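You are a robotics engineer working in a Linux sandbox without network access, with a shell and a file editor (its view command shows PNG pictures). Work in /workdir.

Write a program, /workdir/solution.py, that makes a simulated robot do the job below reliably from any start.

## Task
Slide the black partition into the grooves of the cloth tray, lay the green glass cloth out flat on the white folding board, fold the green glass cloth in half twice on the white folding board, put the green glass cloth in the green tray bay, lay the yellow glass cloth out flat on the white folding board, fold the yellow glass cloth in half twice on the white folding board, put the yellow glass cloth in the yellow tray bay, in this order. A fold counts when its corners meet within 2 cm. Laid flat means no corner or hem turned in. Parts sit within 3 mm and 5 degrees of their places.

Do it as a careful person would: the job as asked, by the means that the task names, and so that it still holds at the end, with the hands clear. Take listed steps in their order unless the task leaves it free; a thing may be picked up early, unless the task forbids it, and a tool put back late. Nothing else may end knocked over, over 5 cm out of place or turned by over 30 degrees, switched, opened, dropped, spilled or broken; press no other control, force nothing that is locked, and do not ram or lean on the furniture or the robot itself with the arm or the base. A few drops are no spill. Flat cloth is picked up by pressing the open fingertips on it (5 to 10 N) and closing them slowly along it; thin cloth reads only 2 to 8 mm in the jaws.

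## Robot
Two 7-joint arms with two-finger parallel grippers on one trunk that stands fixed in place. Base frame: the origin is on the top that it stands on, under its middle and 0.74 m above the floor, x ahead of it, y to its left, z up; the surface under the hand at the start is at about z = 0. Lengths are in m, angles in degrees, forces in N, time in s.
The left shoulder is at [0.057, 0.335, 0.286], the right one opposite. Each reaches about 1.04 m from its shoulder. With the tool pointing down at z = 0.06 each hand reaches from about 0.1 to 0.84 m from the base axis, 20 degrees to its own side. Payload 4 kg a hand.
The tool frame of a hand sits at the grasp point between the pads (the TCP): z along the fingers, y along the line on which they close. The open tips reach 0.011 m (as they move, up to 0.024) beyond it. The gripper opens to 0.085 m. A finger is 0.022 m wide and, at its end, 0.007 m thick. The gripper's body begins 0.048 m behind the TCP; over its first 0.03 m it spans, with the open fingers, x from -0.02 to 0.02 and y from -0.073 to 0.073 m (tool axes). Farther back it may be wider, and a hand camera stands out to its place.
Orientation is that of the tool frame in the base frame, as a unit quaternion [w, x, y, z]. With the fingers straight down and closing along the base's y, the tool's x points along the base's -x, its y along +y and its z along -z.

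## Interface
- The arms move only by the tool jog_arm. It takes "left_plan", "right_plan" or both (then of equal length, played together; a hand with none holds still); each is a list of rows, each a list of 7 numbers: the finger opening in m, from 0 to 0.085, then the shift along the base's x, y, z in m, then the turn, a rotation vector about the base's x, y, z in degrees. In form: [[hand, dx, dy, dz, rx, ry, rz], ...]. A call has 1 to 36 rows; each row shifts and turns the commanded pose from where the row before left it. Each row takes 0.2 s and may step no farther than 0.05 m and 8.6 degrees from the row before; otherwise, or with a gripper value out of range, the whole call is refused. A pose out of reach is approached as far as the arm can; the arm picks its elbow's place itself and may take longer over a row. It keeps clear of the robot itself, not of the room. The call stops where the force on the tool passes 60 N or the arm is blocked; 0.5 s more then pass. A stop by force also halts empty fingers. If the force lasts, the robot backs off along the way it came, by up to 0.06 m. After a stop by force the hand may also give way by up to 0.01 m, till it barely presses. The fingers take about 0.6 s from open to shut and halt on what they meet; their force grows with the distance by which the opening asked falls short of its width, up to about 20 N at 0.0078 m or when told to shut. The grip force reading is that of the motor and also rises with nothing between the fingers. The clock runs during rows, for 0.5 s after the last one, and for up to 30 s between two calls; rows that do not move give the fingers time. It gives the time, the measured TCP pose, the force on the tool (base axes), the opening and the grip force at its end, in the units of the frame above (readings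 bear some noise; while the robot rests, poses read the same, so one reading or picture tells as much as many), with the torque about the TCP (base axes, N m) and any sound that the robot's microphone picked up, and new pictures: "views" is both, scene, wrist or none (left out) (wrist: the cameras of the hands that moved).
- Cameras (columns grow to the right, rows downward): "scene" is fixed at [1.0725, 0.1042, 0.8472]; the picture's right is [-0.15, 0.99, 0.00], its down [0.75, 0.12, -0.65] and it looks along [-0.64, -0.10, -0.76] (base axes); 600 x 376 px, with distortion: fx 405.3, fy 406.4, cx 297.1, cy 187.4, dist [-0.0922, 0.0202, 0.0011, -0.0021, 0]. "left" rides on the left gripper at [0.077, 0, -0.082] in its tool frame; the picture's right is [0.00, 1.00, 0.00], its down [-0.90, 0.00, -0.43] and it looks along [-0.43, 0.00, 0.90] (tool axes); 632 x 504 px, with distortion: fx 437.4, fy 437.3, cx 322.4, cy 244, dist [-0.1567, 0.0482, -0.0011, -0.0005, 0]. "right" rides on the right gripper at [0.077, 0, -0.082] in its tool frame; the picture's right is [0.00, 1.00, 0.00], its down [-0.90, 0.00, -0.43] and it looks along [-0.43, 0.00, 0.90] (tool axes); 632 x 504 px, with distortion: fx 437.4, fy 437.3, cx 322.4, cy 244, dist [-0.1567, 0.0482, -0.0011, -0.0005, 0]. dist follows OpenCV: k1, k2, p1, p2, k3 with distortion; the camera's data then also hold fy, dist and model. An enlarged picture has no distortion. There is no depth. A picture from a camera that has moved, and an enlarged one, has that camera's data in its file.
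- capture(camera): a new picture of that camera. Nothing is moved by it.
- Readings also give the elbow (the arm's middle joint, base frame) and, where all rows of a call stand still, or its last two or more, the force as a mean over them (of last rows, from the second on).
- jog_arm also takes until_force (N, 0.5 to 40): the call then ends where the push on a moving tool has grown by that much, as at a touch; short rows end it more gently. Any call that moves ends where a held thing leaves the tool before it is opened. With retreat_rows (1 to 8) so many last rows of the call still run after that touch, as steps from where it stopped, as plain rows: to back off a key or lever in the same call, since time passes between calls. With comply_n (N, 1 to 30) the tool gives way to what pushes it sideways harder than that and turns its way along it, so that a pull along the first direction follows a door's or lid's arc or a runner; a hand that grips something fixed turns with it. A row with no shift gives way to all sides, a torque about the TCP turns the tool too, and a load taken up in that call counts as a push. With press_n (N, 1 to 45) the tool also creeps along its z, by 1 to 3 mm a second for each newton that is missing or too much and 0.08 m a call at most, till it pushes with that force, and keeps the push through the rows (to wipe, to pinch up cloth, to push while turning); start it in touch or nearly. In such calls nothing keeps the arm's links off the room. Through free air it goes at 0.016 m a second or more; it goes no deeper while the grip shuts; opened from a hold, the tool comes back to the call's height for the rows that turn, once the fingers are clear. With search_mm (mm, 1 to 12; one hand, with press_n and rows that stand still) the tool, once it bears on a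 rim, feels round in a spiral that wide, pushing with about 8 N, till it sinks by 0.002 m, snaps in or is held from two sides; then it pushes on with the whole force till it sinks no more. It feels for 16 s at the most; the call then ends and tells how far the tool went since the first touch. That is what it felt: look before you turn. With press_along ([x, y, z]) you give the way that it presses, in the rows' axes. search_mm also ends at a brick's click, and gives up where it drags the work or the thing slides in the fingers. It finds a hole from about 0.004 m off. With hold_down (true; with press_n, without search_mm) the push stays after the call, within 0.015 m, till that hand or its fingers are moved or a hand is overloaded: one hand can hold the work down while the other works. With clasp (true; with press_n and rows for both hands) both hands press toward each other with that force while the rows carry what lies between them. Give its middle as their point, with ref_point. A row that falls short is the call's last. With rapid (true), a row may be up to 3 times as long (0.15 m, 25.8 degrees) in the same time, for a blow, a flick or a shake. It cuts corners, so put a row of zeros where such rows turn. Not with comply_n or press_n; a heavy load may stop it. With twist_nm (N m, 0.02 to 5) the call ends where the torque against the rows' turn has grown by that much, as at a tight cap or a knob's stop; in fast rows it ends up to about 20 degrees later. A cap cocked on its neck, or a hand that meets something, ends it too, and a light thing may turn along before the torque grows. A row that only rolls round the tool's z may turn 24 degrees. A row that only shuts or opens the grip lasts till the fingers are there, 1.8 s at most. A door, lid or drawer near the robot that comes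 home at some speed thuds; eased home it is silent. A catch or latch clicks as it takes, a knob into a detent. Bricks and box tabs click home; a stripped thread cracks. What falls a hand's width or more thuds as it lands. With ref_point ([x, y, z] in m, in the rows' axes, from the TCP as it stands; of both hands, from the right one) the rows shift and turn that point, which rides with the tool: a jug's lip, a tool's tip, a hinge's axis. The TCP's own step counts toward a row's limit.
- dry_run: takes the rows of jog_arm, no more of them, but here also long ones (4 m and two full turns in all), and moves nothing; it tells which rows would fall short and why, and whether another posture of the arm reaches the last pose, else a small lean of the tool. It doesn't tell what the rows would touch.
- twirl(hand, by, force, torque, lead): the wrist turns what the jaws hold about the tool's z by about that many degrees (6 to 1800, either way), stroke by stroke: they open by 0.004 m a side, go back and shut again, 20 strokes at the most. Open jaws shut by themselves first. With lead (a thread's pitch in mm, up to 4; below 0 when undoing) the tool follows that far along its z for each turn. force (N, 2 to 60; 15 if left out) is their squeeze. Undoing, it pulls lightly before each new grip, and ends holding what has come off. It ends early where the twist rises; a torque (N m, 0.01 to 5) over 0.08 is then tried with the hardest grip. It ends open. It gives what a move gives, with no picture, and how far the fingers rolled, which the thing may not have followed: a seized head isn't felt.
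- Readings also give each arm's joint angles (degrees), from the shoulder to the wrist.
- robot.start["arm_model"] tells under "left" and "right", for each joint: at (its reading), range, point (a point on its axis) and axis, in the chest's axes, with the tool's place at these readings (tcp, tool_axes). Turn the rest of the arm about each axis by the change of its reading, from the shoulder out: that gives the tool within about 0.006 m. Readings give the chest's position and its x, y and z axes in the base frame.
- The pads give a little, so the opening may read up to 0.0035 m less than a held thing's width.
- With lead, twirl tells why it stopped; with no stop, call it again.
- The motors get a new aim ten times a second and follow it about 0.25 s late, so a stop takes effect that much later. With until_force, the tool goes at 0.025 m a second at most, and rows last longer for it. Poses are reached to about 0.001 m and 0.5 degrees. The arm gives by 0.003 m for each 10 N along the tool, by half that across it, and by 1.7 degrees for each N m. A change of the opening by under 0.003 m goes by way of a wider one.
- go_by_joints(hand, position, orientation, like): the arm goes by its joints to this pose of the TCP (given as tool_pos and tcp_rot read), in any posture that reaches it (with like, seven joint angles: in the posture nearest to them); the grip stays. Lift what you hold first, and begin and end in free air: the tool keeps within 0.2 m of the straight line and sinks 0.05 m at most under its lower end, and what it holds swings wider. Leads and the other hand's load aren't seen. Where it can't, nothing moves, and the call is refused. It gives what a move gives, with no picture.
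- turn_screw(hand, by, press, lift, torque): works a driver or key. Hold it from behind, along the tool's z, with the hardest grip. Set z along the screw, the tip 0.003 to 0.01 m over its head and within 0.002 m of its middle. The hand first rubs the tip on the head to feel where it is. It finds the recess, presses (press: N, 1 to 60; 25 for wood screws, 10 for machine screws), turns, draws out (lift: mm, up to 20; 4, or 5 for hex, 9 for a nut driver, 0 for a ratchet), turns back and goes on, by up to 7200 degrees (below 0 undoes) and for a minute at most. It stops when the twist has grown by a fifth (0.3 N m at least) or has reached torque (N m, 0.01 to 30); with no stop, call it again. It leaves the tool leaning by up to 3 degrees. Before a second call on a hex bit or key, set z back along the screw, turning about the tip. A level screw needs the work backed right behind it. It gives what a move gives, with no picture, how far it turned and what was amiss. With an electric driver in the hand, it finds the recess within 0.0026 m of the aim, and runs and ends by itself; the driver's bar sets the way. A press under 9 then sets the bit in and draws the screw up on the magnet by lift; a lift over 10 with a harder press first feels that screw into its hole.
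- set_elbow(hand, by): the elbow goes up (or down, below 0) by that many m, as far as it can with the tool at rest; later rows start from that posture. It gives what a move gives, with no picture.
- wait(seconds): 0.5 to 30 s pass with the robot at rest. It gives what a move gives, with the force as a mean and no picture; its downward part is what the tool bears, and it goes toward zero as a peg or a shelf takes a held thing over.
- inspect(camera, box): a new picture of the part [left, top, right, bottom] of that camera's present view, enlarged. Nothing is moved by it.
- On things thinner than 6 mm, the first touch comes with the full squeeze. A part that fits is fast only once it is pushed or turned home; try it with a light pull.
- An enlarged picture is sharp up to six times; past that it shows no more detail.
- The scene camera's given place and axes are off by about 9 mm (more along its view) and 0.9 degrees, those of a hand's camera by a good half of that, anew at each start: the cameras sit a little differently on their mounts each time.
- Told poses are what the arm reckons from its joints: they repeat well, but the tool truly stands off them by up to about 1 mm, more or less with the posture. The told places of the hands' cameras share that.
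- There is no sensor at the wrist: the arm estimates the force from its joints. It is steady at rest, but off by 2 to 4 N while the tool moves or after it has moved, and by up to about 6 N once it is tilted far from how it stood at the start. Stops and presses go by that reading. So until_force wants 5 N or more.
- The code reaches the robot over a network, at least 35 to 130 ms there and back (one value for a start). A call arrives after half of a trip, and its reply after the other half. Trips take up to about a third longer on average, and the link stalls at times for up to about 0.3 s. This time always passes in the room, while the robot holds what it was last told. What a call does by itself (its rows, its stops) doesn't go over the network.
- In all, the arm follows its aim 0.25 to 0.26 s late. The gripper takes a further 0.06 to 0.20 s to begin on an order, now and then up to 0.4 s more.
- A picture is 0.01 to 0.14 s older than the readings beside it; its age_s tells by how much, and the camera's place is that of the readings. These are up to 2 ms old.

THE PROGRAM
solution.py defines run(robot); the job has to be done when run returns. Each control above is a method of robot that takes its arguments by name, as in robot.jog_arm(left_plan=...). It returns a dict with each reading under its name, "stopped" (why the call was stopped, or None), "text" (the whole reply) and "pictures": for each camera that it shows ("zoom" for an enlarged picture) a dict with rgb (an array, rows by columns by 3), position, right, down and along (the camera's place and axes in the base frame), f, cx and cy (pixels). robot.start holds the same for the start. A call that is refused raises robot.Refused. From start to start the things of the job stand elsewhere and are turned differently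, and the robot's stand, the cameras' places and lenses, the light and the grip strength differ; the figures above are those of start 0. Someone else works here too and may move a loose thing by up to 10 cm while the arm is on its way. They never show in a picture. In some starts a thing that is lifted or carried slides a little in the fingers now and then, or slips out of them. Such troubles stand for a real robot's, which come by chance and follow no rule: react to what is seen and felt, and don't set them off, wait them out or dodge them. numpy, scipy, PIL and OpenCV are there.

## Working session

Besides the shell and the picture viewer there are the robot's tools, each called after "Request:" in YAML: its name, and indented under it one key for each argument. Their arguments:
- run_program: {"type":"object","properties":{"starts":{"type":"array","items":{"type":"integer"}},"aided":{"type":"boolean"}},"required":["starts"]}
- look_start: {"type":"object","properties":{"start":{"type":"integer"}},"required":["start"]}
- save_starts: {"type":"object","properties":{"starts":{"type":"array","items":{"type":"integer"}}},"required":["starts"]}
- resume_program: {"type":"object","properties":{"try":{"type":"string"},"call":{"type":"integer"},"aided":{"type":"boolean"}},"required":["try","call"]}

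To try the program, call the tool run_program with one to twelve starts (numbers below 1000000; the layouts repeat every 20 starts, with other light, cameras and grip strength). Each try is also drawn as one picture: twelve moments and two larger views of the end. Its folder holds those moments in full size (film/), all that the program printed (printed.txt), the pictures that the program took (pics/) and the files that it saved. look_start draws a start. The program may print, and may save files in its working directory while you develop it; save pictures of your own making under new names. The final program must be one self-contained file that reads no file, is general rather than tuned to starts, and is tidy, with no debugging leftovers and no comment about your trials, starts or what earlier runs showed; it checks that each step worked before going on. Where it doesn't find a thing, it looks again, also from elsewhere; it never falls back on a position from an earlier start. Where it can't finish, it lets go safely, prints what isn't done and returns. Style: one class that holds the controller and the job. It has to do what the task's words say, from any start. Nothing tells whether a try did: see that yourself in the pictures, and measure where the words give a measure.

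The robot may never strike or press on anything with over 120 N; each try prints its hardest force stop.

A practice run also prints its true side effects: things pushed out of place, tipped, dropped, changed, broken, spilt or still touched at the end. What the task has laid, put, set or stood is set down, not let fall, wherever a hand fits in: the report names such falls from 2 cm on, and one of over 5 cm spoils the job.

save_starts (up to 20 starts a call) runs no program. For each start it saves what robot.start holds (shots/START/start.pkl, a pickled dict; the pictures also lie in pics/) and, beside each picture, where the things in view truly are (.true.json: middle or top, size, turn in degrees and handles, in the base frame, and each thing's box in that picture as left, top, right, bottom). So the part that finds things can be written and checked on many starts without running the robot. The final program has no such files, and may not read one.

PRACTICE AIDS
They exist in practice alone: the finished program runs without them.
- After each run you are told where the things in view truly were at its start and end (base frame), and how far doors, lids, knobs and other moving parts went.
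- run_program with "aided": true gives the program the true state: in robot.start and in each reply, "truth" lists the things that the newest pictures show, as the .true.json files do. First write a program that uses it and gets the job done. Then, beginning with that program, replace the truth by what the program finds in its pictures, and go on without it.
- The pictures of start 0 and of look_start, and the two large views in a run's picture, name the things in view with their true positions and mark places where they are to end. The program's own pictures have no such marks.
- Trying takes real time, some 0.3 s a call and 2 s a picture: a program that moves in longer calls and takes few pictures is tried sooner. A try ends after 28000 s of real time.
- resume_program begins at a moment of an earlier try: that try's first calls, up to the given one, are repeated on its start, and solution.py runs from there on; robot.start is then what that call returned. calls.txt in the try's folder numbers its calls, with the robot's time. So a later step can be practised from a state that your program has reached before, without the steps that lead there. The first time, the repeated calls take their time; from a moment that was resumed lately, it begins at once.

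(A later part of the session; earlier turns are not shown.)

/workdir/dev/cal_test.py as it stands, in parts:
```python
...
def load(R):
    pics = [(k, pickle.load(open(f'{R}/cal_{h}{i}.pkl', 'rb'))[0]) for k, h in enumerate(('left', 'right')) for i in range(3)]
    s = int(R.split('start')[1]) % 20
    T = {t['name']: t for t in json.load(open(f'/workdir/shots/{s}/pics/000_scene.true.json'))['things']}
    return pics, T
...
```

```bash
cd /workdir; cat dev/p2_see.py dev/p3_part.py
```

```text
    # ---------------------------------------------------------------- pictures

    @staticmethod
    def axes(pic):
        return np.stack([pic["right"], pic["down"], pic["along"]], 1)

    @classmethod
    def remounted(cls, pic, error):
        """The picture with its told place and axes corrected by the error of the camera's mount."""
        u, _, v = np.linalg.svd(pic["told"][1])
        axes = u @ v @ Rotation.from_rotvec(error[3:]).as_matrix()
        return dict(pic, position=pic["told"][0] + u @ v @ error[:3], right=axes[:, 0], down=axes[:, 1], along=axes[:, 2])

    def picture(self, camera):
        pic = dict(self.robot.capture(camera=camera)["pictures"][camera], camera=camera)
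        if camera == "scene":
            return pic
        pic.update(told=(pic["position"], self.axes(pic)), opening=self.now[camera + "_opening"])
        return self.remounted(pic, self.mount[camera])

    def view_pose(self, hand, target, height, yaw, slant=15.0):
        """Where the hand has to be for its camera, at this height, to see the target slanting down."""
        camera = np.append(target[:2] - self.way(yaw) * height * np.tan(np.radians(slant)), height)
        upright = self.pose((0, 0, 0), yaw)
        return self.in_reach(hand, self.pose(camera - self.attitude(upright).apply(CAMERA), yaw))

    def view(self, hand, target, height, yaw, slant=15.0):
        self.grip[hand] = OPEN
        self.travel({hand: self.view_pose(hand, target, height, yaw, slant)}, rest=2)
        return self.picture(hand)

    def survey(self):
        """Pictures of the table: by the scene camera, then by the hands' cameras from several places."""
        yield self.picture("scene")
        for hand, spots in (("left", ((0.5, 0.15), (0.5, 0.42), (0.3, 0.2))), ("right", ((0.5, -0.2), (0.3, -0.2)))):
            self.park(OTHER[hand])
            for spot in spots:
                yield self.view(hand, np.array(spot), 0.44, SIDE[hand] * 90)

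    def search(self, finder, name):
        for pic in self.survey():
            found = finder(pic)
            if found is not None:
                return found
        raise RuntimeError("the %s was not found" % name)

    @classmethod
    def project(cls, pic, points):
        local = (np.asarray(points, float) - pic["position"]) @ cls.axes(pic)
        x, y = np.moveaxis(local[..., :2] / np.maximum(local[..., 2:], 1e-6), -1, 0)
        k1, k2, p1, p2, k3 = pic["dist"]
        r2 = np.minimum(x * x + y * y, 2.0)
        gain = 1 + r2 * (k1 + r2 * (k2 + r2 * k3))
        u = x * gain + 2 * p1 * x * y + p2 * (r2 + 2 * x * x)
        v = y * gain + p1 * (r2 + 2 * y * y) + 2 * p2 * x * y
        return np.stack([pic["cx"] + pic["f"] * u, pic["cy"] + pic["fy"] * v], -1).astype(np.float32)

    @staticmethod
    def unhidden(pic, pixels):
        """Which pixels lie in the picture and are not covered by the camera's own fingers."""
        u, v = pixels[..., 0], pixels[..., 1]
        rows, columns = pic["rgb"].shape[:2]
        inside = (u > 2) & (u < columns - 3) & (v > 2) & (v < rows - 3)
        if pic["camera"] == "scene":
            return inside
        beyond_tips = v < pic["cy"] + (0.12 if pic["opening"] > 0.08 else 0.03) * pic["f"]
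        return inside & (beyond_tips | (np.abs(u - pic["cx"]) < (3.9 * pic["opening"] - 0.06) * pic["f"]))

    @classmethod
    def top_view(cls, pic, box, z, cell):
        """The picture as a map of the level z (rows along x, columns along y), and which cells it shows."""
        x, y = np.meshgrid(np.arange(box[0], box[1], cell), np.arange(box[2], box[3], cell), indexing="ij")
        pixels = cls.project(pic, np.stack([x, y, np.full_like(x, z)], -1))
        return cv2.remap(pic["rgb"], pixels, None, cv2.INTER_LINEAR).astype(np.float32), cls.unhidden(pic, pixels)

    @staticmethod
    def coloured(image, colour):
        """Mask of the green or the yellow parts of an image."""
        red, green, blue = np.moveaxis(np.log(cv2.GaussianBlur(image, (0, 0), 0.8) + 8), -1, 0)
        tint = green - (red + blue) / 2
        if colour == "green":
            return (tint > 0.11) & (green > red + 0.07) & (green > blue - 0.03) & (green > 3.6)
        return (tint > 0.14) & (red > blue + 0.55) & (red > green - 0.03) & (red > 3.9)

    @classmethod
    def rectangles(cls, mask, box, cell, clean):
        """For each patch of a map: its frame (y along the longer side), length, width and how well it fills them."""
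        mask = cv2.morphologyEx(mask.astype(np.uint8), cv2.MORPH_OPEN, np.ones((int(clean / cell) | 1,) * 2))
        for contour in cv2.findContours(mask, cv2.RETR_EXTERNAL, cv2.CHAIN_APPROX_SIMPLE)[0]:
            corners = cv2.boxPoints(cv2.minAreaRect(contour))[:, ::-1] * cell + [box[0], box[2]]
            short, long = sorted((corners[1] - corners[0], corners[2] - corners[1]), key=np.linalg.norm)
            length, width = np.linalg.norm(long), np.linalg.norm(short)
            frame = np.array([*corners.mean(0), cls.wrap(cls.heading(long) - 90, 180)])
            yield frame, length, width, cv2.contourArea(contour) * cell ** 2 / max(length * width, 1e-9)

    def spot_board(self, pic):
        image, shown = self.top_view(pic, TABLE, BOARD[2], 0.004)
        white = image.min(2) * shown
        for share in (0.7, 0.8, 0.6):
            for frame, length, width, fill in self.rectangles(white > share * np.percentile(white, 96), TABLE, 0.004, 0.06):
                if 0.32 < width and length < 0.39 and fill > 0.85:
                    return np.array([*frame[:2], self.wrap(frame[2], 90)])
        return None

    def spot_tray(self, pic):
        """The tray's frame; its x points to the green bay."""
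        image, shown = self.top_view(pic, TABLE, TRAY_FLOOR, 0.003)
        labels = [[frame for frame, length, width, fill in self.rectangles(self.coloured(image, c) & shown, TABLE, 0.003, 0.009)
                   if 0.1 < width and length < 0.19 and fill > 0.82] for c in ("green", "yellow")]
        for green in labels[0]:
            for yellow in labels[1]:
                apart = green[:2] - yellow[:2]
                if abs(np.linalg.norm(apart) - 2 * BAY_OFFSET) < 0.03:
                    return np.array([*(green[:2] + yellow[:2]) / 2, self.heading(apart)])
        return None

    def spot_partition(self, pic, z=PARTITION[2] / 2):
        image, shown = self.top_view(pic, TABLE, z, 0.002)
        red, blue = image[..., 0], image[..., 2]
        table = shown & (blue > 1.2 * red)
        if not table.any():
            return None
        dark = shown & (blue < 0.62 * np.median(blue[table])) & (blue < 1.25 * red + 2) & (blue > 0.6 * image[..., 1])
        dark = cv2.morphologyEx(dark.astype(np.uint8), cv2.MORPH_CLOSE, np.ones((3, 3)))
        found = [(abs(length - PARTITION[1]), tuple(frame)) for frame, length, width, fill in self.rectangles(dark, TABLE, 0.002, 0.006)
                 if 0.16 < length < 0.27 and width < 0.11 and fill > 0.5]
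        return np.array(min(found)[1]) if found else None

    # ---------------------------------------------------------------- fitting outlines

    @staticmethod
    def contrast(pic, kind):
        """An image in which a thing of this kind is brighter than what surrounds it."""
        red, green, blue = np.moveaxis(pic["rgb"].astype(np.float32), -1, 0)
        return {"white": red, "label": green - np.minimum(red, blue), "black": -100 * np.log(blue + 30)}[kind]

    @classmethod
    def level_edges(cls, frame, size, z, kind, offset=0.0):
        """The edges of a level rectangle, each as (one end, other end, way out, kind of contrast)."""
        corners = [cls.at(frame, offset + sx * size[0] / 2, sy * size[1] / 2, z) for sx, sy in ((1, -1), (1, 1), (-1, 1), (-1, -1))]
        return [(corners[k], corners[(k + 1) % 4], np.append(cls.way(frame[2] + 90 * k), 0), kind) for k in range(4)]

    @classmethod
    def edge_rays(cls, pic, edge, span):
        """Rays (in the camera's axes) to where the picture shows this edge, at most span from where it should be."""
        a, b, out, kind = edge
        spots = a + np.linspace(0.06, 0.94, 25)[:, None] * (b - a)
        offsets = np.arange(-span, span + 1e-9, 0.00025)
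        pixels = cls.project(pic, spots[:, None] + offsets[:, None] * out)
        profile = cv2.remap(cls.contrast(pic, kind), pixels, None, cv2.INTER_LINEAR)
        slope = -4 * np.gradient(cv2.GaussianBlur(profile, (0, 0), 2.5, sigmaY=0.01), axis=1)
        shown = cls.unhidden(pic, pixels)
        peak, row = (slope * shown).argmax(1), np.arange(len(spots))
        k = np.clip(peak, 4, len(offsets) - 5)
        good = (k == peak) & (slope[row, k] > 5) & shown[row, k - 4] & shown[row, k + 4]
        before, top, after = (slope[row, k + d] for d in (-1, 0, 1))
        found = offsets[k] + 0.000125 * (before - after) / np.minimum(before - 2 * top + after, -1e-9)
        return ((spots + found[:, None] * out)[good] - pic["position"]) @ cls.axes(pic)

    @classmethod
    def fit(cls, model, guess, spread, spans):
        """Fits numbers so that the edges lie on the pictures; model(numbers) lists (picture, edges).

        Gives the numbers and the share of the expected edge points that agree with them."""
        numbers = guess = np.array(guess, float)

        def misses(x):
            rows = []
            for (pic, edges), found in zip(model(x), rays):
                for (a, b, _, _), ray in zip(edges, found):
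                    normal = cls.unit(np.cross(a - pic["position"], b - a))
                    rows.append(ray @ cls.axes(pic).T @ normal / 0.0004)
            return np.concatenate(rows + [2 * (x - guess) / spread])

        for span in spans:
            rays = [[cls.edge_rays(pic, edge, span) for edge in edges] for pic, edges in model(numbers)]
            result = least_squares(misses, numbers, x_scale=spread, loss="cauchy" if span < 0.01 else "soft_l1", max_nfev=25)
            numbers = result.x
        expected = sum(cls.unhidden(pic, cls.project(pic, a + np.linspace(0.06, 0.94, 25)[:, None] * (b - a))).sum()
                       for pic, edges in model(numbers) for a, b, _, _ in edges)
        return numbers, np.sum(np.abs(result.fun[:-len(guess)]) < 3) / max(expected, 20)

    @classmethod
    def tray_edges(cls, frame, label=LABEL, rim=True):
        edges = [e for side in (1, -1) for e in cls.level_edges(frame, label, TRAY_FLOOR, "label", side * BAY_OFFSET)]
        return edges + cls.level_edges(frame, TRAY, TRAY[2], "white") if rim else edges

    def calibrate(self):
        """Finds the board and the tray, and from several views of them the errors of the hands' camera mounts."""
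        self.park(*HANDS)
        board, tray = self.search(self.spot_board, "folding board"), self.search(self.spot_tray, "cloth tray")
        self.park(*HANDS)
        of_board, of_tray = [], []
        for hand in ("right", "left"):
            s = SIDE[hand]
            for x, y, height, yaw in ((-0.02, 0.1, 0.4, 90), (-0.04, -0.02, 0.36, 10), (-0.07, 0.16, 0.27, 10),
                                      (-0.12, 0.13, 0.26, 180), (-0.12, -0.05, 0.3, 180)):
                of_board.append(self.view(hand, self.at(board, x, s * y), height, s * yaw))
            if hand == "right":
                self.park(hand)
        for x, y, yaw in ((0.06, 0.04, 180), (-0.04, -0.04, 180), (0, 0.02, 90)):
            of_tray.append(self.view("left", self.at(tray, x, y), 0.3, yaw, 12))
        self.adjust(self.refine(board, of_board, self.spot_board), self.refine(tray, of_tray, self.spot_tray), of_board, of_tray)

    @staticmethod
    def refine(frame, pictures, finder):
        return next((found for found in map(finder, pictures) if found is not None), frame)

    def adjust(self, board, tray, of_board, of_tray):
        def model(x):
            seen = [self.remounted(p, x[:6] if p["camera"] == "left" else x[6:12]) for p in of_board + of_tray]
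            edges = [self.level_edges(x[12:15], x[18:20], BOARD[2], "white")] * len(of_board)
            return list(zip(seen, edges + [self.tray_edges(x[15:18], x[20:22], rim=False)] * len(of_tray)))

        guess = [0] * 12 + [*board, *tray, *BOARD[:2], *LABEL]
        spread = np.array(([0.004] * 3 + [0.008] * 3) * 2 + [0.05, 0.05, 10] * 2 + [0.003] * 4)
        x, share = self.fit(model, guess, spread, (0.02, 0.01, 0.004, 0.002))
        if share < 0.5:
            raise RuntimeError("the board and the tray could not be measured")
        self.mount, self.board, self.tray = {"left": x[:6], "right": x[6:12]}, x[12:15], x[15:18]

    # ---------------------------------------------------------------- the partition

    @classmethod
    def plate_edges(cls, pic, centre, turn):
        """The partition's outline as this picture shows it; turn gives its axes (thickness, length, height)."""
        normal, along, up = turn.as_matrix().T
        facing = np.sign((pic["position"] - centre) @ normal) * normal * PARTITION[0] / 2
        edges = []
        for out, reach, run in ((up, 2, along), (-up, 2, along), (along, 1, up), (-along, 1, up)):
            middle = centre + out * PARTITION[reach] / 2
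            middle = middle - facing * np.sign((pic["position"] - middle) @ out)
            half = run * PARTITION[3 - reach] / 2
            edges.append((middle - half, middle + half, out, "black"))
        return edges

    def fit_plate(self, pictures, frame, z, tip=0.0, spans=(0.02, 0.008, 0.003)):
        """Level frame of the partition with its middle at z, tipped over by so many degrees, and how well it fits."""
        def model(x):
            turn = Rotation.from_euler("yz", [tip, x[2]], degrees=True)
            return [(pic, self.plate_edges(pic, np.append(x[:2], z), turn)) for pic in pictures]

        return self.fit(model, frame, np.array([0.03, 0.03, 10]), spans)

    def face_views(self, frame):
        """Two pictures of the partition's face."""
        yaw = min(self.yaws("left", frame[2]), key=lambda y: abs(y - 170))
        return [self.view("left", self.at(frame, 0, y), 0.26, yaw, slant) for y, slant in ((0.03, 28), (-0.03, 20))]

    def find_partition(self):
        """The frame of the standing partition."""
        beside_board = np.append(self.at(self.board, -BOARD[0] / 2 - 0.04, 0), self.board[2])
        guess = self.spot_partition(self.view("left", beside_board[:2], 0.36, 180, 20))
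        pictures = self.survey()
        while True:
            if guess is not None:
                self.park("right")
                views = self.face_views(guess)
                frame, share = self.fit_plate(views, self.refine(guess, views, self.spot_partition), PARTITION[2] / 2)
                if share > 0.55:
                    return frame
            pic = next(pictures, None)
            if pic is None:
                raise RuntimeError("the partition was not found standing")
            guess = self.spot_partition(pic)

    def still_stands(self, pic, frame):
        """Whether the picture shows the partition's top edge where it was measured."""
        across = np.linspace(-0.004, 0.004, 17)
        strip = [[self.at(frame, x, y, PARTITION[2]) for x in across] for y in np.linspace(-0.05, 0.05, 60)]
        profile = np.median(cv2.remap(pic["rgb"].astype(np.float32), self.project(pic, strip), None, cv2.INTER_LINEAR), axis=0)
        return np.abs(profile[3:] - profile[:-3]).sum(1).max() > 14

    def take_partition(self, frame):
        """Draws the standing partition up out of its stand; gives its middle and axes in the tool frame."""
        yaw = min(self.yaws("left", frame[2] + 90), key=lambda y: abs(y - 90))
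        self.grip["left"] = 0.05
        self.travel({"left": self.pose(self.at(frame, 0.03, 0, 0.12), yaw)}, rest=2)
        if not self.still_stands(self.picture("left"), frame):
            return None
        self.move({"left": [self.pose(self.at(frame, 0, 0, 0.092), yaw)]}, rest=1)
        if self.move({"left": [self.pose(self.at(frame, 0, 0, 0.053), yaw)]}, until_force=8):
            self.set_grip(["left"], 0.0, 4)
        tool = self.where("left")
        if self.holds("left"):
            self.move({"left": [self.shifted("left", 0.065 * UP)]}, step=0.015)
        if not self.holds("left"):
            self.set_grip(["left"], 0.05)
            return None
        inverse = self.attitude(tool).inv()
        return (inverse.apply(self.at(frame, 0, 0, PARTITION[2] / 2) - tool[:3]) * [1, 0, 1],
                inverse * Rotation.from_euler("z", tool[3] - 90, degrees=True))

    def check_hold(self, hold):
        """Shows the held partition to the right camera; gives how it sits in the fingers now."""
        yaw = self.board[2] + 90
        self.move({"left": [self.pose(self.at(self.board, 0.0, 0.03, 0.12), yaw)]}, step=0.035)
        tool = self.where("left")
        centre, turn = tool[:3] + self.attitude(tool).apply(hold[0]), self.attitude(tool) * hold[1]
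        self.grip["right"] = OPEN
        lens = self.at(self.board, -0.26, 0.0, 0.27)
        watch = self.pose((0, 0, 0), self.board[2] - 5, 28 * self.way(self.board[2]))
        watch[:3] = lens - self.attitude(watch).apply(CAMERA)
        self.travel({"right": watch}, rest=2)
        pic = self.picture("right")
        self.park("right")

        def slid(x):
            return centre + turn.apply([0, x[0], x[1]]), turn * Rotation.from_euler("x", x[2], degrees=True)

        x, share = self.fit(lambda x: [(pic, self.plate_edges(pic, *slid(x)))], np.zeros(3), np.array([0.02, 0.02, 15]), (0.02, 0.008, 0.003))
        self.log("hold", x, share)
        if share < 0.4 or (np.hypot(*x[:2]) < 0.002 and abs(x[2]) < 1):
            return hold
        inverse = self.attitude(tool).inv()
        return inverse.apply(slid(x)[0] - tool[:3]), inverse * slid(x)[1]

    def holding(self, hold, centre, turn):
        """The pose of the left hand that puts the partition's middle and axes there."""
        attitude = turn * hold[1].inv()
        return self.as_pose(centre - attitude.apply(hold[0]), attitude, 90)

    def slide_in(self, hold, shift):
        """Lowers the held partition into the grooves; tells whether it went home."""
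        heading = self.wrap(self.tray[2], 180)
        level = Rotation.from_euler("z", heading, degrees=True)
        frame = np.array([*self.tray[:2], heading])

        def pose(bottom):
            return self.holding(hold, self.at(frame, 0, shift, bottom + PARTITION[2] / 2), level)

        self.move({"left": [pose(TRAY[2] + 0.03)]}, step=0.035)
        self.move({"left": [pose(TRAY[2] + 0.004)]}, step=0.02, rest=1)
        self.move({"left": [pose(TRAY_FLOOR - 0.003)]}, step=0.005, until_force=10)
        short = self.where("left")[2] - pose(TRAY_FLOOR)[2]
        self.log("short", short, self.force("left"), self.now["left_torque"])
        if short < 0.002 and self.holds("left"):
            return True
        self.move({"left": [self.shifted("left", (TRAY[2] + 0.035 - short) * UP)]}, step=0.015)
        return False
```

```bash
cd /workdir; cat dev/p4_clothsee.py dev/p5_clothmove.py dev/hooks.py
```

```text
    # ---------------------------------------------------------------- seeing a cloth

    def surface(self, xy):
        """Height of the board or the table at this place."""
        return BOARD[2] if np.all(np.abs(self.within(self.board, xy)) < np.array(BOARD[:2]) / 2) else 0.0

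    def outline(self, pic, colour, z=BOARD[2]):
        """The cloth's outline, counterclockwise with a point every millimetre; None where it is not seen."""
        cell = 0.001 if pic["camera"] != "scene" else 0.002
        image, shown = self.top_view(pic, TABLE, z, cell)
        mask = (self.coloured(image, colour) & shown).astype(np.uint8)
        tray = [self.at(self.tray, sx * TRAY[0] / 2, sy * TRAY[1] / 2) for sx, sy in ((1, 1), (1, -1), (-1, -1), (-1, 1))]
        cv2.fillConvexPoly(mask, np.int32((np.array(tray) - [TABLE[0], TABLE[2]])[:, ::-1] / cell), 0)
        mask = cv2.morphologyEx(mask, cv2.MORPH_OPEN, cv2.getStructuringElement(cv2.MORPH_CROSS, (3, 3)))
        contour = max(cv2.findContours(mask, cv2.RETR_EXTERNAL, cv2.CHAIN_APPROX_NONE)[0], key=cv2.contourArea, default=None)
        if contour is None or cv2.contourArea(contour) * cell ** 2 < 0.003:
            return None
        ring = gaussian_filter1d(contour[:, 0, ::-1] * cell + [TABLE[0], TABLE[2]], 1.0, axis=0, mode="wrap")
        ring = ring if cv2.contourArea(ring.astype(np.float32), True) > 0 else ring[::-1]
        ring = np.vstack([ring, ring[:1]])
        run = np.append(0, np.cumsum(np.linalg.norm(np.diff(ring, axis=0), axis=1)))
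        return np.stack([np.interp(np.arange(0, run[-1], 0.001), run, c) for c in ring.T], 1)

    @staticmethod
    def cross(a, b):
        return a[..., 0] * b[..., 1] - a[..., 1] * b[..., 0]

    @classmethod
    def straight_run(cls, points, slack):
        """How many of these points keep near a straight line."""
        for count in range(12, len(points), 3):
            if np.abs(cls.cross(points[:count] - points[0], cls.unit(points[count] - points[0]))).max() > slack + 0.02 * count / 1000:
                return count - 3
        return len(points)

    @classmethod
    def corners(cls, ring):
        """The outline's corners: tip, the way in, both legs (ways and straight lengths), angle and bluntness."""
        ahead, behind = np.roll(ring, -12, 0) - ring, np.roll(ring, 12, 0) - ring
        angles = np.degrees(np.arctan2(cls.cross(ahead, behind), np.sum(ahead * behind, 1))) % 360
        found = []
        for k in np.flatnonzero((angles < 140) & (angles == minimum_filter1d(angles, 21, mode="wrap"))):
            sides = [ring[(k + sense * np.arange(3, min(320, len(ring) // 2))) % len(ring)] for sense in (1, -1)]
            lengths = np.array([cls.straight_run(side, 0.0015) for side in sides])
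            ends = [side[:min(length, 30)] for side, length in zip(sides, lengths)]
            legs = np.array([cls.unit(end[len(end) // 2:].mean(0) - end[:len(end) // 2].mean(0)) for end in ends])
            if cls.cross(*legs) < 0.2:
                continue
            tip = ends[0].mean(0) + legs[0] * cls.cross(ends[1].mean(0) - ends[0].mean(0), legs[1]) / cls.cross(*legs)
            found.append(SimpleNamespace(tip=tip, inward=cls.unit(legs.sum(0)), legs=legs, lengths=(lengths + 3) / 1000, index=k,
                                         angle=np.degrees(np.arccos(legs[0] @ legs[1])), blunt=np.linalg.norm(ring - tip, axis=1).min()))
        for corner in found:
            corner.merit = (np.exp(-((corner.angle - 88) / 20) ** 2) * np.exp(-(max(corner.blunt - 0.002, 0) / 0.002) ** 2)
                            * np.sqrt(min(corner.lengths.min(), 0.06) / 0.06))
        return sorted(found, key=lambda corner: -corner.merit)

    # ---------------------------------------------------------------- handling a cloth

    def pinch_yaw(self, hand, inward, then=0.0):
        """A yaw at which the fingers close along this way and which leaves room for a turn by so much."""
        options = self.wrap(self.heading(inward) - 90, 180) + 180 * np.arange(-2, 3)
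        return min(options, key=lambda yaw: max(abs(SIDE[hand] * y - np.mean(YAW_RANGE)) for y in (yaw, yaw + then)))

    def pinch(self, spots, opening, force=6.0):
        """Pinches cloth up; spots gives for each hand the place, the yaw, and how far it drifts while it shuts."""
        above, down, plans = {}, {}, {}
        for h, (place, yaw, drift) in spots.items():
            self.grip[h] = opening
            touch = self.pose((*place, self.surface(place) + self.tip_length(opening) + 0.004), yaw)
            down[h] = [self.in_reach(h, touch, self.way(yaw))]
            above[h] = down[h][0] + [0, 0, 0.05, 0, 0, 0]
            plans[h] = [[opening] + [0] * 6] * 3 + [[opening * k / 3, *drift / 3, 0, 0, 0, 0] for k in (2, 1, 0)] + [[0] * 7] * 2
        self.travel(above, height=0.1)
        self.move(down, step=0.025)
        self.jog(plans, press_n=force)
        for h in spots:
            self.grip[h], self.pressed[h] = 0.0, force
        self.move({h: [self.shifted(h, 0.02 * UP)] for h in spots}, step=0.01)
        return all(self.holds(h) for h in spots)

    def spread(self, drifts, opening, force=6.0):
        """Opens the hands while they press, which draws the pinched cloth flat again, and lifts them off."""
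        self.jog({h: [[0] * 7] * 3 + [[opening * k / 3, *drift / 3, 0, 0, 0, 0] for k in (1, 2, 3)] + [[opening] + [0] * 6]
                  for h, drift in drifts.items()}, press_n=force)
        for h in drifts:
            self.grip[h], self.pressed[h] = opening, force
        self.move({h: [self.shifted(h, 0.06 * UP)] for h in drifts}, step=0.03)

    def let_go(self, hands, opening=0.035):
        self.set_grip(hands, opening)
        self.move({h: [self.shifted(h, 0.07 * UP)] for h in hands}, step=0.025)

    def low(self, xy, gap=0.004):
        """The TCP's place when shut fingers are this far above the surface."""
        return np.append(xy, self.surface(xy) + self.tip_length(0) + gap)

    def trail(self, hand, inward):
        """Hangs the held cloth and trails it down across the board to this hand's side; gives the way into it."""
        start, side = self.where(hand), SIDE[hand]
        yaw = min(self.yaws(hand, start[3] + self.board[2] - side * 90 - self.heading(inward), 360) or [start[3]], key=lambda y: abs(y - start[3]))
        end = self.low(self.at(self.board, -0.03, 0.15 if hand == "left" else -0.21))
        top = np.append(end[:2] - side * 0.38 * self.way(self.board[2] + 90), 0.39)
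        lift = np.append(0.6 * start[:2] + 0.4 * top[:2], 0.36)
        self.move({hand: [self.in_reach(hand, self.pose(lift, (start[3] + yaw) / 2)), self.in_reach(hand, self.pose(top, yaw))]}, rest=2)
        self.hung(hand)
        self.move({hand: [self.in_reach(hand, self.pose(top + (end - top) * k / 4, yaw)) for k in (1, 2, 3, 4)]}, step=0.04)
        return self.way(self.heading(inward) + yaw - start[3])

    def pair_poses(self, middle, z, span, line, yaws):
        """Poses of both hands, so far apart about this middle, the left one toward the heading line."""
        return {h: self.in_reach(h, self.pose((*(middle + SIDE[h] * span / 2 * self.way(line)), z), yaws[h] + line)) for h in HANDS}

    def pair(self):
        """Middle, distance and heading of the two hands, and their yaws relative to that heading."""
        left, right = self.where("left"), self.where("right")
        line = self.heading(left[:2] - right[:2])
        return (left[:2] + right[:2]) / 2, np.linalg.norm(left[:2] - right[:2]), line, {"left": left[3] - line, "right": right[3] - line}

    def move_pair(self, stations, **options):
        return self.move({h: [station[h] for station in stations] for h in HANDS}, **options)

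    def lay(self, sense, end_x, drop, extra):
        """Lifts the cloth by both hands, draws it taut and trails it down along the board's x; gives the turn made."""
        middle, span, line, yaws = self.pair()
        across = self.board[2] + 90
        end = self.at(self.board, end_x, 0)
        top = end - sense * (drop + 0.03) * self.way(self.board[2])
        z = drop + 0.05
        self.move_pair([self.pair_poses(middle + (top - middle) * k / 3, 0.05 + (z - 0.05) * min(k / 2, 1), span, line + (across - line) * k / 3, yaws) for k in (1, 2, 3)], step=0.04)
        if extra > 0:
            self.move_pair([self.pair_poses(top, z, span + extra, across, yaws)], step=0.005, until_force=5)
            span = self.pair()[1] - 0.008
        self.hung("both")
        floor = self.low(end)[2]
        self.move_pair([self.pair_poses(top + (end - top) * k / 4, z + (floor - z) * k / 4, span, across, yaws) for k in (1, 2, 3, 4)], step=0.03)
        return across - line

    def hung(self, what):
        pass


import time, pickle
np.set_printoptions(precision=4, suppress=True, linewidth=220)
class Dev(ClothJob):
    def __init__(s, robot):
        super().__init__(robot); s.t0 = time.time(); s.f = open('log.txt', 'w'); s.npic = 0; s.truth = robot.start.get('truth'); s.calls = 0
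    def log(s, *a): print('[%.0f t=%.1f]' % (time.time() - s.t0, s.now['clock']), *a, file=s.f, flush=True)
    def say(s, *a): s.log(*a); print('[t=%.0f]' % s.now['clock'], *a, flush=True)
    def jog(s, plans, **kw):
        ok = super().jog(plans, **kw)
        if s.now.get('truth'): s.truth = s.now['truth']
        extra = [l for l in s.now['text'].split('\n') if not l.startswith(('left_', 'right_', 'clock', 'chest', 'left joints', 'right joints'))]
        if extra: s.log('NOTE', extra)
        s.log('  jog', len(next(iter(plans.values()))), {k: v for k, v in kw.items()}, *[(h[0], np.round(s.where(h), 3).tolist(), 'F', s.now[h + '_ft_force'], 'o', s.now[h + '_opening'], 'j7', s.now[h + '_joint angles'][6], 'el', np.round(s.now[h + '_elbow'], 2).tolist()) for h in plans])
        return ok
    def picture(s, camera):
        cap = s.robot.capture
        class R:
            def __getattr__(_, n): return getattr(real, n)
            def capture(_, camera):
                r = cap(camera=camera); s.truth = r.get('truth') or s.truth; return r
        real = s.robot; s.robot = R()
        try: pic = super().picture(camera)
        finally: s.robot = real
        s.npic += 1; s.log('  pic', s.npic, camera)
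        pickle.dump(dict(pic, rgb=cv2.imencode('.png', pic['rgb'])[1], truth=s.truth, poses={h: s.where(h) for h in HANDS}, grip=dict(s.grip), clock=s.now['clock'], board=s.board, tray=s.tray), open('p%03d.pkl' % s.npic, 'wb'))
        return pic
    def thing(s, name):
        return next((x for x in s.truth or [] if x['name'].startswith(name)), None)
    def cloth(s, colour):
        c = s.thing(colour + ' glass')
        return np.array(c['own_corners']) if c else np.zeros((4, 3))
    def index(s):
        return int(np.argmin(np.linalg.norm(np.array([[0.4802, 0.2546, 0.2382], [0.4202, 0.1865, 0.3305], [0.468, 0.2767, 0.3445], [0.4945, 0.2254, 0.2728], [0.4279, 0.1675, 0.2949], [0.5012, 0.377, 0.2919], [0.4601, 0.29, 0.2695], [0.4739, 0.2653, 0.2699], [0.4187, 0.19, 0.3294], [0.4681, 0.2763, 0.3357], [0.5351, 0.3089, 0.2658], [0.5138, 0.2662, 0.2611], [0.512, 0.297, 0.2786], [0.4216, 0.1838, 0.346], [0.4783, 0.2582, 0.2541], [0.4102, 0.2093, 0.3448], [0.4698, 0.2729, 0.2687], [0.4266, 0.1712, 0.2815], [0.5047, 0.2009, 0.2703], [0.4912, 0.2315, 0.2392]]) - s.robot.start['left_tool_pos'], axis=1)))
    def tag(s, name): s.log('TAG', name, s.npic)
```

```bash
cd /workdir; cat dev/e9.py; echo ------; cat dev/e12.py; echo -----; cat dev/e15.py; echo ----; cat dev/state.py dev/tags.py dev/lib.py dev/mont.py
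```

```text
def run(robot):
    s = Dev(robot); i = s.index(); colour = ('green', 'yellow')[i % 2]
    inset0 = (0.024, 0.03, 0.036)[i // 2 % 3]
    s.hung = lambda what: (s.picture('scene'), s.tag('hung'))
    s.calibrate(); s.park('left')
    def look(hand, centre, h, stereo=True):
        yaw = SIDE[hand] * 10
        if stereo: s.view(hand, centre + [-0.08, SIDE[hand] * 0.06], h - 0.04, yaw, 10)
        p = s.view(hand, centre, h, yaw, 15); s.tag('look')
        ring = s.outline(p, colour, s.surface(centre)); cs = s.corners(ring); T = s.cloth(colour)
        for c in cs[:5]: s.log('corner', c.tip, 'len', c.lengths, 'ang %.0f blunt %.4f merit %.2f true %.3f' % (c.angle, c.blunt, c.merit, np.linalg.norm(T[:, :2] - c.tip, axis=1).min()))
        return ring, cs
    def take(spots):
        for inset in (inset0, inset0 + 0.008, inset0 + 0.02):
            ok = s.pinch({h: (t + inn * inset, inn, yaw) for h, (t, inn, yaw) in spots.items()}, inset + 0.01)
            s.say('pinch', inset, [s.now[h + '_opening'] for h in spots])
            for h in spots: s.picture(h); s.tag('pinch')
            spots = {h: v for h, v in spots.items() if not s.holds(h)}
            if ok: return True
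        return False
    def turn_for(hand, inn): return s.wrap(-SIDE[hand] * 90 - s.heading(inn))
    def best_yaw(hand, inn):
        t = turn_for(hand, inn)
        return min([s.pinch_yaw(hand, inn, t + d) for d in (0,)])
    ring = s.outline(s.picture('scene'), colour)
    ring, cs = look('right', ring.mean(0), 0.3)
    hand = 'right'; c = cs[0]
    for n in range(4):
        if not take({hand: (c.tip, c.inward, best_yaw(hand, c.inward))}): return
        inn = s.trail(hand, c.inward); o = OTHER[hand]; A = s.where(hand)[:2]
        ring, cs = look(o, A - [0, SIDE[hand] * 0.25], 0.34)
        far = np.linalg.norm(ring - A, axis=1).max()
        c = max(cs, key=lambda c: (c.merit + 0.05) * np.exp((np.linalg.norm(c.tip - A) - far) / 0.05))
        d = np.linalg.norm(c.tip - A); s.say('trail', hand, round(d, 3), c.lengths, round(c.merit, 2))
        if d > 0.27 and c.merit > 0.4: break
        s.let_go({hand: inn}); s.park(hand); hand = o
    else: return
    k = int(np.argmin(c.legs[:, 0])); leg = c.legs[k]; d = np.clip(c.lengths[k] - 0.015, 0.05, 0.085)
    P = ring[(c.index + (1, -1)[k] * int(d * 1000)) % len(ring)]; n = s.way(s.heading(leg) + (90, -90)[k])
    if not take({o: (P, n, s.pinch_yaw(o, n))}): return
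    t = s.lay(-1, -0.12, 0.22, 0.03)
    s.let_go({hand: s.way(s.heading(inn) + t), o: s.way(s.heading(n) + t)})
    for rep in range(2):
        s.park('right'); ring, cs = look('left', s.board[:2], 0.42)
        s.say('state', s.thing(colour + ' glass').get('lies_open'), [round(c.merit, 2) for c in cs[:4]])
        pairs = [(a.merit * b.merit + 0.1 * (a.tip[0] + b.tip[0]) * (1 - 2 * rep), a, b) for a in cs for b in cs if a is not b and 0.17 < np.linalg.norm(a.tip - b.tip) < 0.28
                 and a.legs[0] @ s.unit(b.tip - a.tip) > 0.9 and b.legs[1] @ s.unit(a.tip - b.tip) > 0.9]
        if not pairs: return
        _, a, b = max(pairs, key=lambda p: p[0])
        L, R = (a, b) if a.tip[1] > b.tip[1] else (b, a)
        t = 90 - s.heading(L.tip - R.tip); sense = 1 if b is L else -1
        if not take({h: (c.tip, c.inward, s.pinch_yaw(h, c.inward, t)) for h, c in (('left', L), ('right', R))}): return
        t = s.lay(sense, sense * 0.105, 0.25, 0.02)
        s.let_go({h: s.way(s.heading(c.inward) + t) for h, c in (('left', L), ('right', R))})
    s.park('right'); ring, cs = look('left', s.board[:2], 0.42)
    s.say('state', s.thing(colour + ' glass').get('lies_open'), [round(c.merit, 2) for c in cs[:4]])
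------
def run(robot):
    s = resumed(robot); colour = 'yellow'
    def T(tag=True):
        s.picture('scene')
        if tag: s.tag('rel')
        return s.cloth(colour)
    def gaps(c, pairs): return [np.round((c[a] - c[b]) * 1000).astype(int).tolist() for a, b in pairs]
    c = T(False); X, Y = np.array([1., 0]), np.array([0, 1.])
    ml, mr = (c[1] + c[2])[:2] / 2, (c[0] + c[3])[:2] / 2; u = s.unit(ml - mr); hd = s.heading(u)
    s.pinch({'left': (ml - 0.018 * u, X, hd), 'right': (mr + 0.018 * u, X, hd - 180)}, W1, F, even=True); s.say('pinch', [s.now[h + '_opening'] for h in HANDS])
    s.move({h: [s.shifted(h, 0.04 * UP)] for h in HANDS}, rest=1)
    for h in HANDS: s.picture(h); s.tag('rel')
    c = s.cloth(colour); s.say('lengths', [round(1000 * np.linalg.norm(c[k] - s.where(h)[:3] + 0.025 * UP)) for h, k in (('left', 2), ('left', 1), ('right', 3), ('right', 0))])
    mid, span, line, yaws = s.pair(); top = 0.03 + 0.135 - W1 / 2
    P = lambda x, z: s.pair_poses(s.at(s.board, x, 0), z, span, 90, yaws)
    s.move_pair([s.pair_poses(mid, top - 0.03, span, line, yaws), P(0.10, top + 0.02)], step=0.03, rest=2); T()
    s.move_pair([P(0.04, top - 0.02), P(-0.02, top - 0.06), P(-0.07, 0.045), P(-0.085, 0.035)], step=0.025); T()
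    s.set_grip(HANDS, 0.03); s.move({h: [s.shifted(h, 0.07 * UP)] for h in HANDS})
    s.park('right'); s.view('left', s.board[:2], 0.4, 5, 15); s.tag('rel')
    c = T(False); s.say('fold1', gaps(c, ((2, 1), (3, 0))), c)
    ml, mr = (c[1] + c[2])[:2] / 2, (c[0] + c[3])[:2] / 2; u = s.unit(ml - mr); n = s.way(s.heading(u) + 90)
    place = (ml + mr) / 2 + n * 0.06; yaw = s.heading(u) + 90
    s.pinch({'left': (place, u, yaw)}, W2, F2, even=True); s.say('pinch', s.now['left_opening']); s.picture('left'); s.tag('rel')
    top = 0.03 + 0.135 - W2 / 2
    P = lambda y, z: s.pose(s.at(s.board, 0, y, z), 180)
    s.move({'left': [s.pose((*place, top - 0.03), yaw), P(-0.10, top + 0.025)]}, step=0.03, rest=2); T()
    s.move({'left': [P(-0.04, top - 0.02), P(0.02, top - 0.06), P(0.07, 0.05), P(0.085, 0.04)]}, step=0.025); T()
    s.set_grip(['left'], 0.035); s.move({'left': [s.shifted('left', 0.07 * UP)]})
    s.view('left', s.board[:2], 0.3, 175, 15); s.tag('rel')
    c = T(False); s.say('fold2', gaps(c, ((0, 1), (2, 1), (3, 1))), c)
    tip = c[:, :2].mean(0); sp = s.where('left')
    ring = s.outline(s.picture('left'), colour, 0.008); ymax = np.percentile(ring[:, 1], 97); xm = (ring[:, 0].min() + ring[:, 0].max()) / 2
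    inn = np.array([0, -1.0]); s.pinch({'left': (np.array([xm, ymax - 0.035]), inn, 180)}, 0.05, F2); s.say('pinch', s.now['left_opening']); s.picture('left'); s.tag('rel')
    P = lambda y, z: s.pose(s.at(s.tray, -BAY_OFFSET, y, z), 180)
    s.move({'left': [s.shifted('left', [0, -0.02, 0.12]), P(-0.2, 0.2), P(-0.065, 0.19), P(-0.065, 0.14)]}, step=0.03, rest=2); T()
    s.move({'left': [P(-0.03, 0.11), P(0.01, 0.075), P(0.035, 0.045), P(0.04, 0.038)]}, step=0.02); T()
    s.set_grip(['left'], 0.035); s.move({'left': [s.shifted('left', 0.08 * UP)]})
    s.view('left', s.at(s.tray, -BAY_OFFSET, 0), 0.28, 175, 15); s.tag('rel')
    c = T(False); s.say('bay', gaps(c, ((0, 1), (2, 1), (3, 1))), c)
-----
def run(robot):
    s = resumed(robot); colour = 'yellow'
    def T(): s.picture('scene'); return s.cloth(colour)
    c = T()
    for (idx, sense), v in zip((({'left': (1, 0, 2), 'right': (0, 1, 3)}, 1), ({'left': (2, 3, 1), 'right': (3, 2, 0)}, -1)), V):
        spots = {}; w = 0.04
        for h, (k, j, m) in idx.items():
            u, d = s.unit(c[j][:2] - c[k][:2]), s.unit(c[m][:2] - c[k][:2])
            a, b, close = {'across': (0.022, 0.022, s.unit(u - d)), 'along': (0.025, 0.025, s.unit(u + d)), 'side': (0.01, 0.038, d), 'lead': (0.035, 0.01, u)}[v]
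            yaw = s.heading(close) - 90; yaw = SIDE[h] * 135 + s.wrap(yaw - SIDE[h] * 135, 180)
            if abs(abs(yaw) - 45) < 20: yaw += SIDE[h] * 180
            spots[h] = (c[k][:2] + a * u + b * d, yaw, u * abs(close @ u) * w / 2)
        s.pinch(spots, w); s.say(v, 'pinch', [s.now[h + '_opening'] for h in HANDS])
        if not all(s.holds(h) for h in HANDS): s.spread({h: -spots[h][2] for h in HANDS}, w); c = T(); continue
        mid, span, line, yaws = s.pair(); e = 0.135 - b - 0.014
        P = lambda x, z: s.pair_poses(s.at(s.board, sense * x, 0), z, span, 90, yaws)
        s.move_pair([P(0.02, 0.18), P(e - 0.24, 0.29)], step=0.04, rest=2); T(); s.tag('rel')
        s.move_pair([P(e - 0.12, 0.18), P(e - 0.01, 0.075), P(e + 0.02, 0.055), P(e, 0.034)], step=0.03)
        s.spread({h: -spots[h][2] for h in HANDS}, w + 0.006)
        s.park('right'); s.view('left', s.board[:2], 0.5, 5, 21); s.tag('look')
        c = s.cloth(colour); s.say('reach', np.round(np.linalg.norm(c - c.mean(0), axis=1) * 1000), 'z', np.round(c[:, 2] * 1000 - 6), s.thing(colour + ' gl')['lies_open'])
----
"""usage: state.py run  -> dev/resume_state.py"""
from lib import *
R = '/workdir/runs/' + sys.argv[1]; mount = {}
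for f in sorted(glob.glob(R + '/p*.pkl'))[::-1]:
    p = loadpic(f)
    if p['camera'] != 'scene' and p['camera'] not in mount and p['board'] is not None:
        u, _, v = np.linalg.svd(p['told'][1]); A = u @ v
        mount[p['camera']] = np.append(A.T @ (p['position'] - p['told'][0]), Rotation.from_matrix(A.T @ ClothJob.axes(p)).as_rotvec()).tolist()
        board, tray = p['board'].tolist(), p['tray'].tolist()
    if len(mount) == 2: break
st = pickle.load(open('/workdir/shots/0/start.pkl', 'rb'))
am = {h: {'point': np.array(st['arm_model'][h]['point']).tolist()} for h in HANDS}
open('/workdir/dev/resume_state.py', 'w').write(f'''def resumed(robot):
    robot.start.setdefault('arm_model', {am})
    s = Dev(robot); s.mount = {{h: np.array(v) for h, v in {mount}.items()}}; s.board = np.array({board}); s.tray = np.array({tray})
    for h in HANDS:
        if s.grip[h] < 0.012: s.grip[h] = 0.0
    return s
''')
"""usage: tags.py cols width tags(comma) runs...   top views for 'look', raw pictures for the rest"""
from lib import *
J = job(); ims = []
cols, w, tags = int(sys.argv[1]), int(sys.argv[2]), sys.argv[3].split(',')
for R in sys.argv[4:]:
    R = '/workdir/runs/' + R
    for l in open(R + '/log.txt'):
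        if ' TAG ' not in l: continue
        name, n = l.split()[-2:]
        if name not in tags: continue
        p = loadpic(R + '/p%03d.pkl' % int(n))
        if name.startswith('look'):
            J.board, J.tray = p['board'], p['tray']
            c = p['position'] + p['along'] * 0; c = p['position'][:2] + J.way(p['poses'][p['camera']][3]) * p["position"][2] * 0.33
            box = (c[0] - 0.2, c[0] + 0.2, c[1] - 0.25, c[1] + 0.25); im = bgr(J.top_view(p, box, 0.005, 0.001)[0])
            px = lambda q: (int((q[1] - box[2]) * 1000), int((q[0] - box[0]) * 1000))
            for t in p['truth'] or []:
                for q in t.get('own_corners', []): cv2.circle(im, px(q), 4, (255, 0, 255), 1)
        else:
            im = bgr(p['rgb'])
            if p['camera'] == 'scene': im = np.ascontiguousarray(im[40:340, 120:495])
        cv2.putText(im, '%s:%s t%.0f' % (R.split('start')[1], n, p['clock']), (3, 22), 0, 0.7, (0, 0, 255), 2); ims.append(im)
mont(ims, '/workdir/pics/m.png', cols, w)
import pickle, glob, json, sys, os
import numpy as np, cv2
sys.path.insert(0, '/workdir/dev')
from mont import mont
np.set_printoptions(precision=4, suppress=True, linewidth=220)
exec(''.join(open(f).read() for f in sorted(glob.glob('/workdir/dev/p[0-9]_*.py'))))
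def loadpic(f):
    p = pickle.load(open(f, 'rb')); p['rgb'] = cv2.imdecode(p['rgb'], 1); return p
def truth0(R):
    s = int(R.rstrip('/').split('start')[1]) % 20
    return {t['name']: t for t in json.load(open(f'/workdir/shots/{s}/pics/000_scene.true.json'))['things']}
def job():
    class Rb: start = pickle.load(open('/workdir/shots/0/start.pkl', 'rb'))
    return ClothJob(Rb())
def bgr(im): return np.ascontiguousarray(np.clip(im, 0, 255).astype(np.uint8)[:, :, ::-1])
import sys, cv2, numpy as np
def mont(files, out, cols=3, w=600):
    ims=[]
    for f in files:
        im=cv2.imread(f) if isinstance(f,str) else f
        h=int(w*0.8); s=min(w/im.shape[1],h/im.shape[0])
        im=cv2.resize(im,None,fx=s,fy=s,interpolation=cv2.INTER_AREA if s<1 else cv2.INTER_CUBIC)
        c=np.zeros((h,w,3),np.uint8); c[:im.shape[0],:im.shape[1]]=im[:h,:w]
        if isinstance(f,str): cv2.putText(c,f.split('/')[-1][:-4],(3,16),0,0.5,(0,0,255),1)
        ims.append(c)
    while len(ims)%cols: ims.append(np.zeros_like(ims[0]))
    cv2.imwrite(out,np.vstack([np.hstack(ims[i:i+cols]) for i in range(0,len(ims),cols)]))
if __name__=='__main__':
    mont(sys.argv[3:],'/workdir/pics/m.png',int(sys.argv[1]),int(sys.argv[2]))
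```

```bash
cd /workdir; python3 -c "
import json
d=json.load(open('shots/1/pics/000_scene.true.json'))
for k,v in d.items():
    if k!='things': print(k,v)
for t in d['things']: print(t)
"; ls runs; cd dev; python3 tags.py 4 400 look 013_start0 013_start1 013_start2
```

```text
time_s 0.0
{'name': 'partition', 'centre': [0.32, 0.13, 0.03], 'size': [0.19, 0.003, 0.06], 'yaw': 90.0, 'tilt': 0, 'foot_top_z': [0.0, 0.06], 'box': [291, 152, 357, 180]}
{'name': 'green glass cloth', 'centre': [0.609, -0.178, 0.016], 'corners': [[0.531, -0.197, 0.001], [0.617, -0.302, 0.003], [0.715, -0.158, 0.001], [0.607, -0.077, 0.002]], 'top_z': 0.058, 'own_corners': [[0.603, -0.2, 0.001], [0.715, -0.158, 0.001], [0.601, -0.176, 0.003], [0.593, -0.166, 0.003]], 'lies_open': 0.36, 'box': [189, 261, 280, 338]}
{'name': 'white folding board', 'top': [0.535, 0.105, 0.005], 'size': [0.356, 0.346], 'yaw': 90.0}
{'name': 'green tray bay', 'top': [0.614, 0.415, 0.004], 'size': [0.188, 0.182], 'yaw': 90.0}
{'name': 'yellow glass cloth', 'centre': [0.338, -0.277, 0.014], 'corners': [[0.252, -0.222, 0.001], [0.275, -0.356, 0.009], [0.363, -0.355, 0.018], [0.39, -0.196, 0.016]], 'top_z': 0.053, 'own_corners': [[0.258, -0.239, 0.003], [0.375, -0.214, 0.001], [0.255, -0.307, 0.001], [0.252, -0.222, 0.001]], 'lies_open': 0.3, 'box': [153, 182, 216, 241]}
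{'name': 'yellow tray bay', 'top': [0.426, 0.415, 0.004], 'size': [0.188, 0.182], 'yaw': 90.0}
{'name': 'cloth tray', 'centre': [0.52, 0.415, 0.018], 'size': [0.2, 0.38, 0.036], 'yaw': 90.0, 'tilt': 0, 'foot_top_z': [0.0, 0.036], 'box': [384, 137, 516, 280]}
002_start25
003_start0
004_start0
005_start0
006_start0
007_start0
008_start0
009_start0
010_start0
010_start11
010_start14
010_start2
011_start0
011_start1
011_start11
011_start13
011_start16
011_start19
011_start5
011_start6
012_start0
012_start11
012_start5
012_start6
013_start0
013_start1
013_start2
013_start3
013_start4
013_start5
014_start1
015_start1
016_start1
017_start1
018_start1
019_start1
020_start1
021_start1
022_start1
023_start1
```

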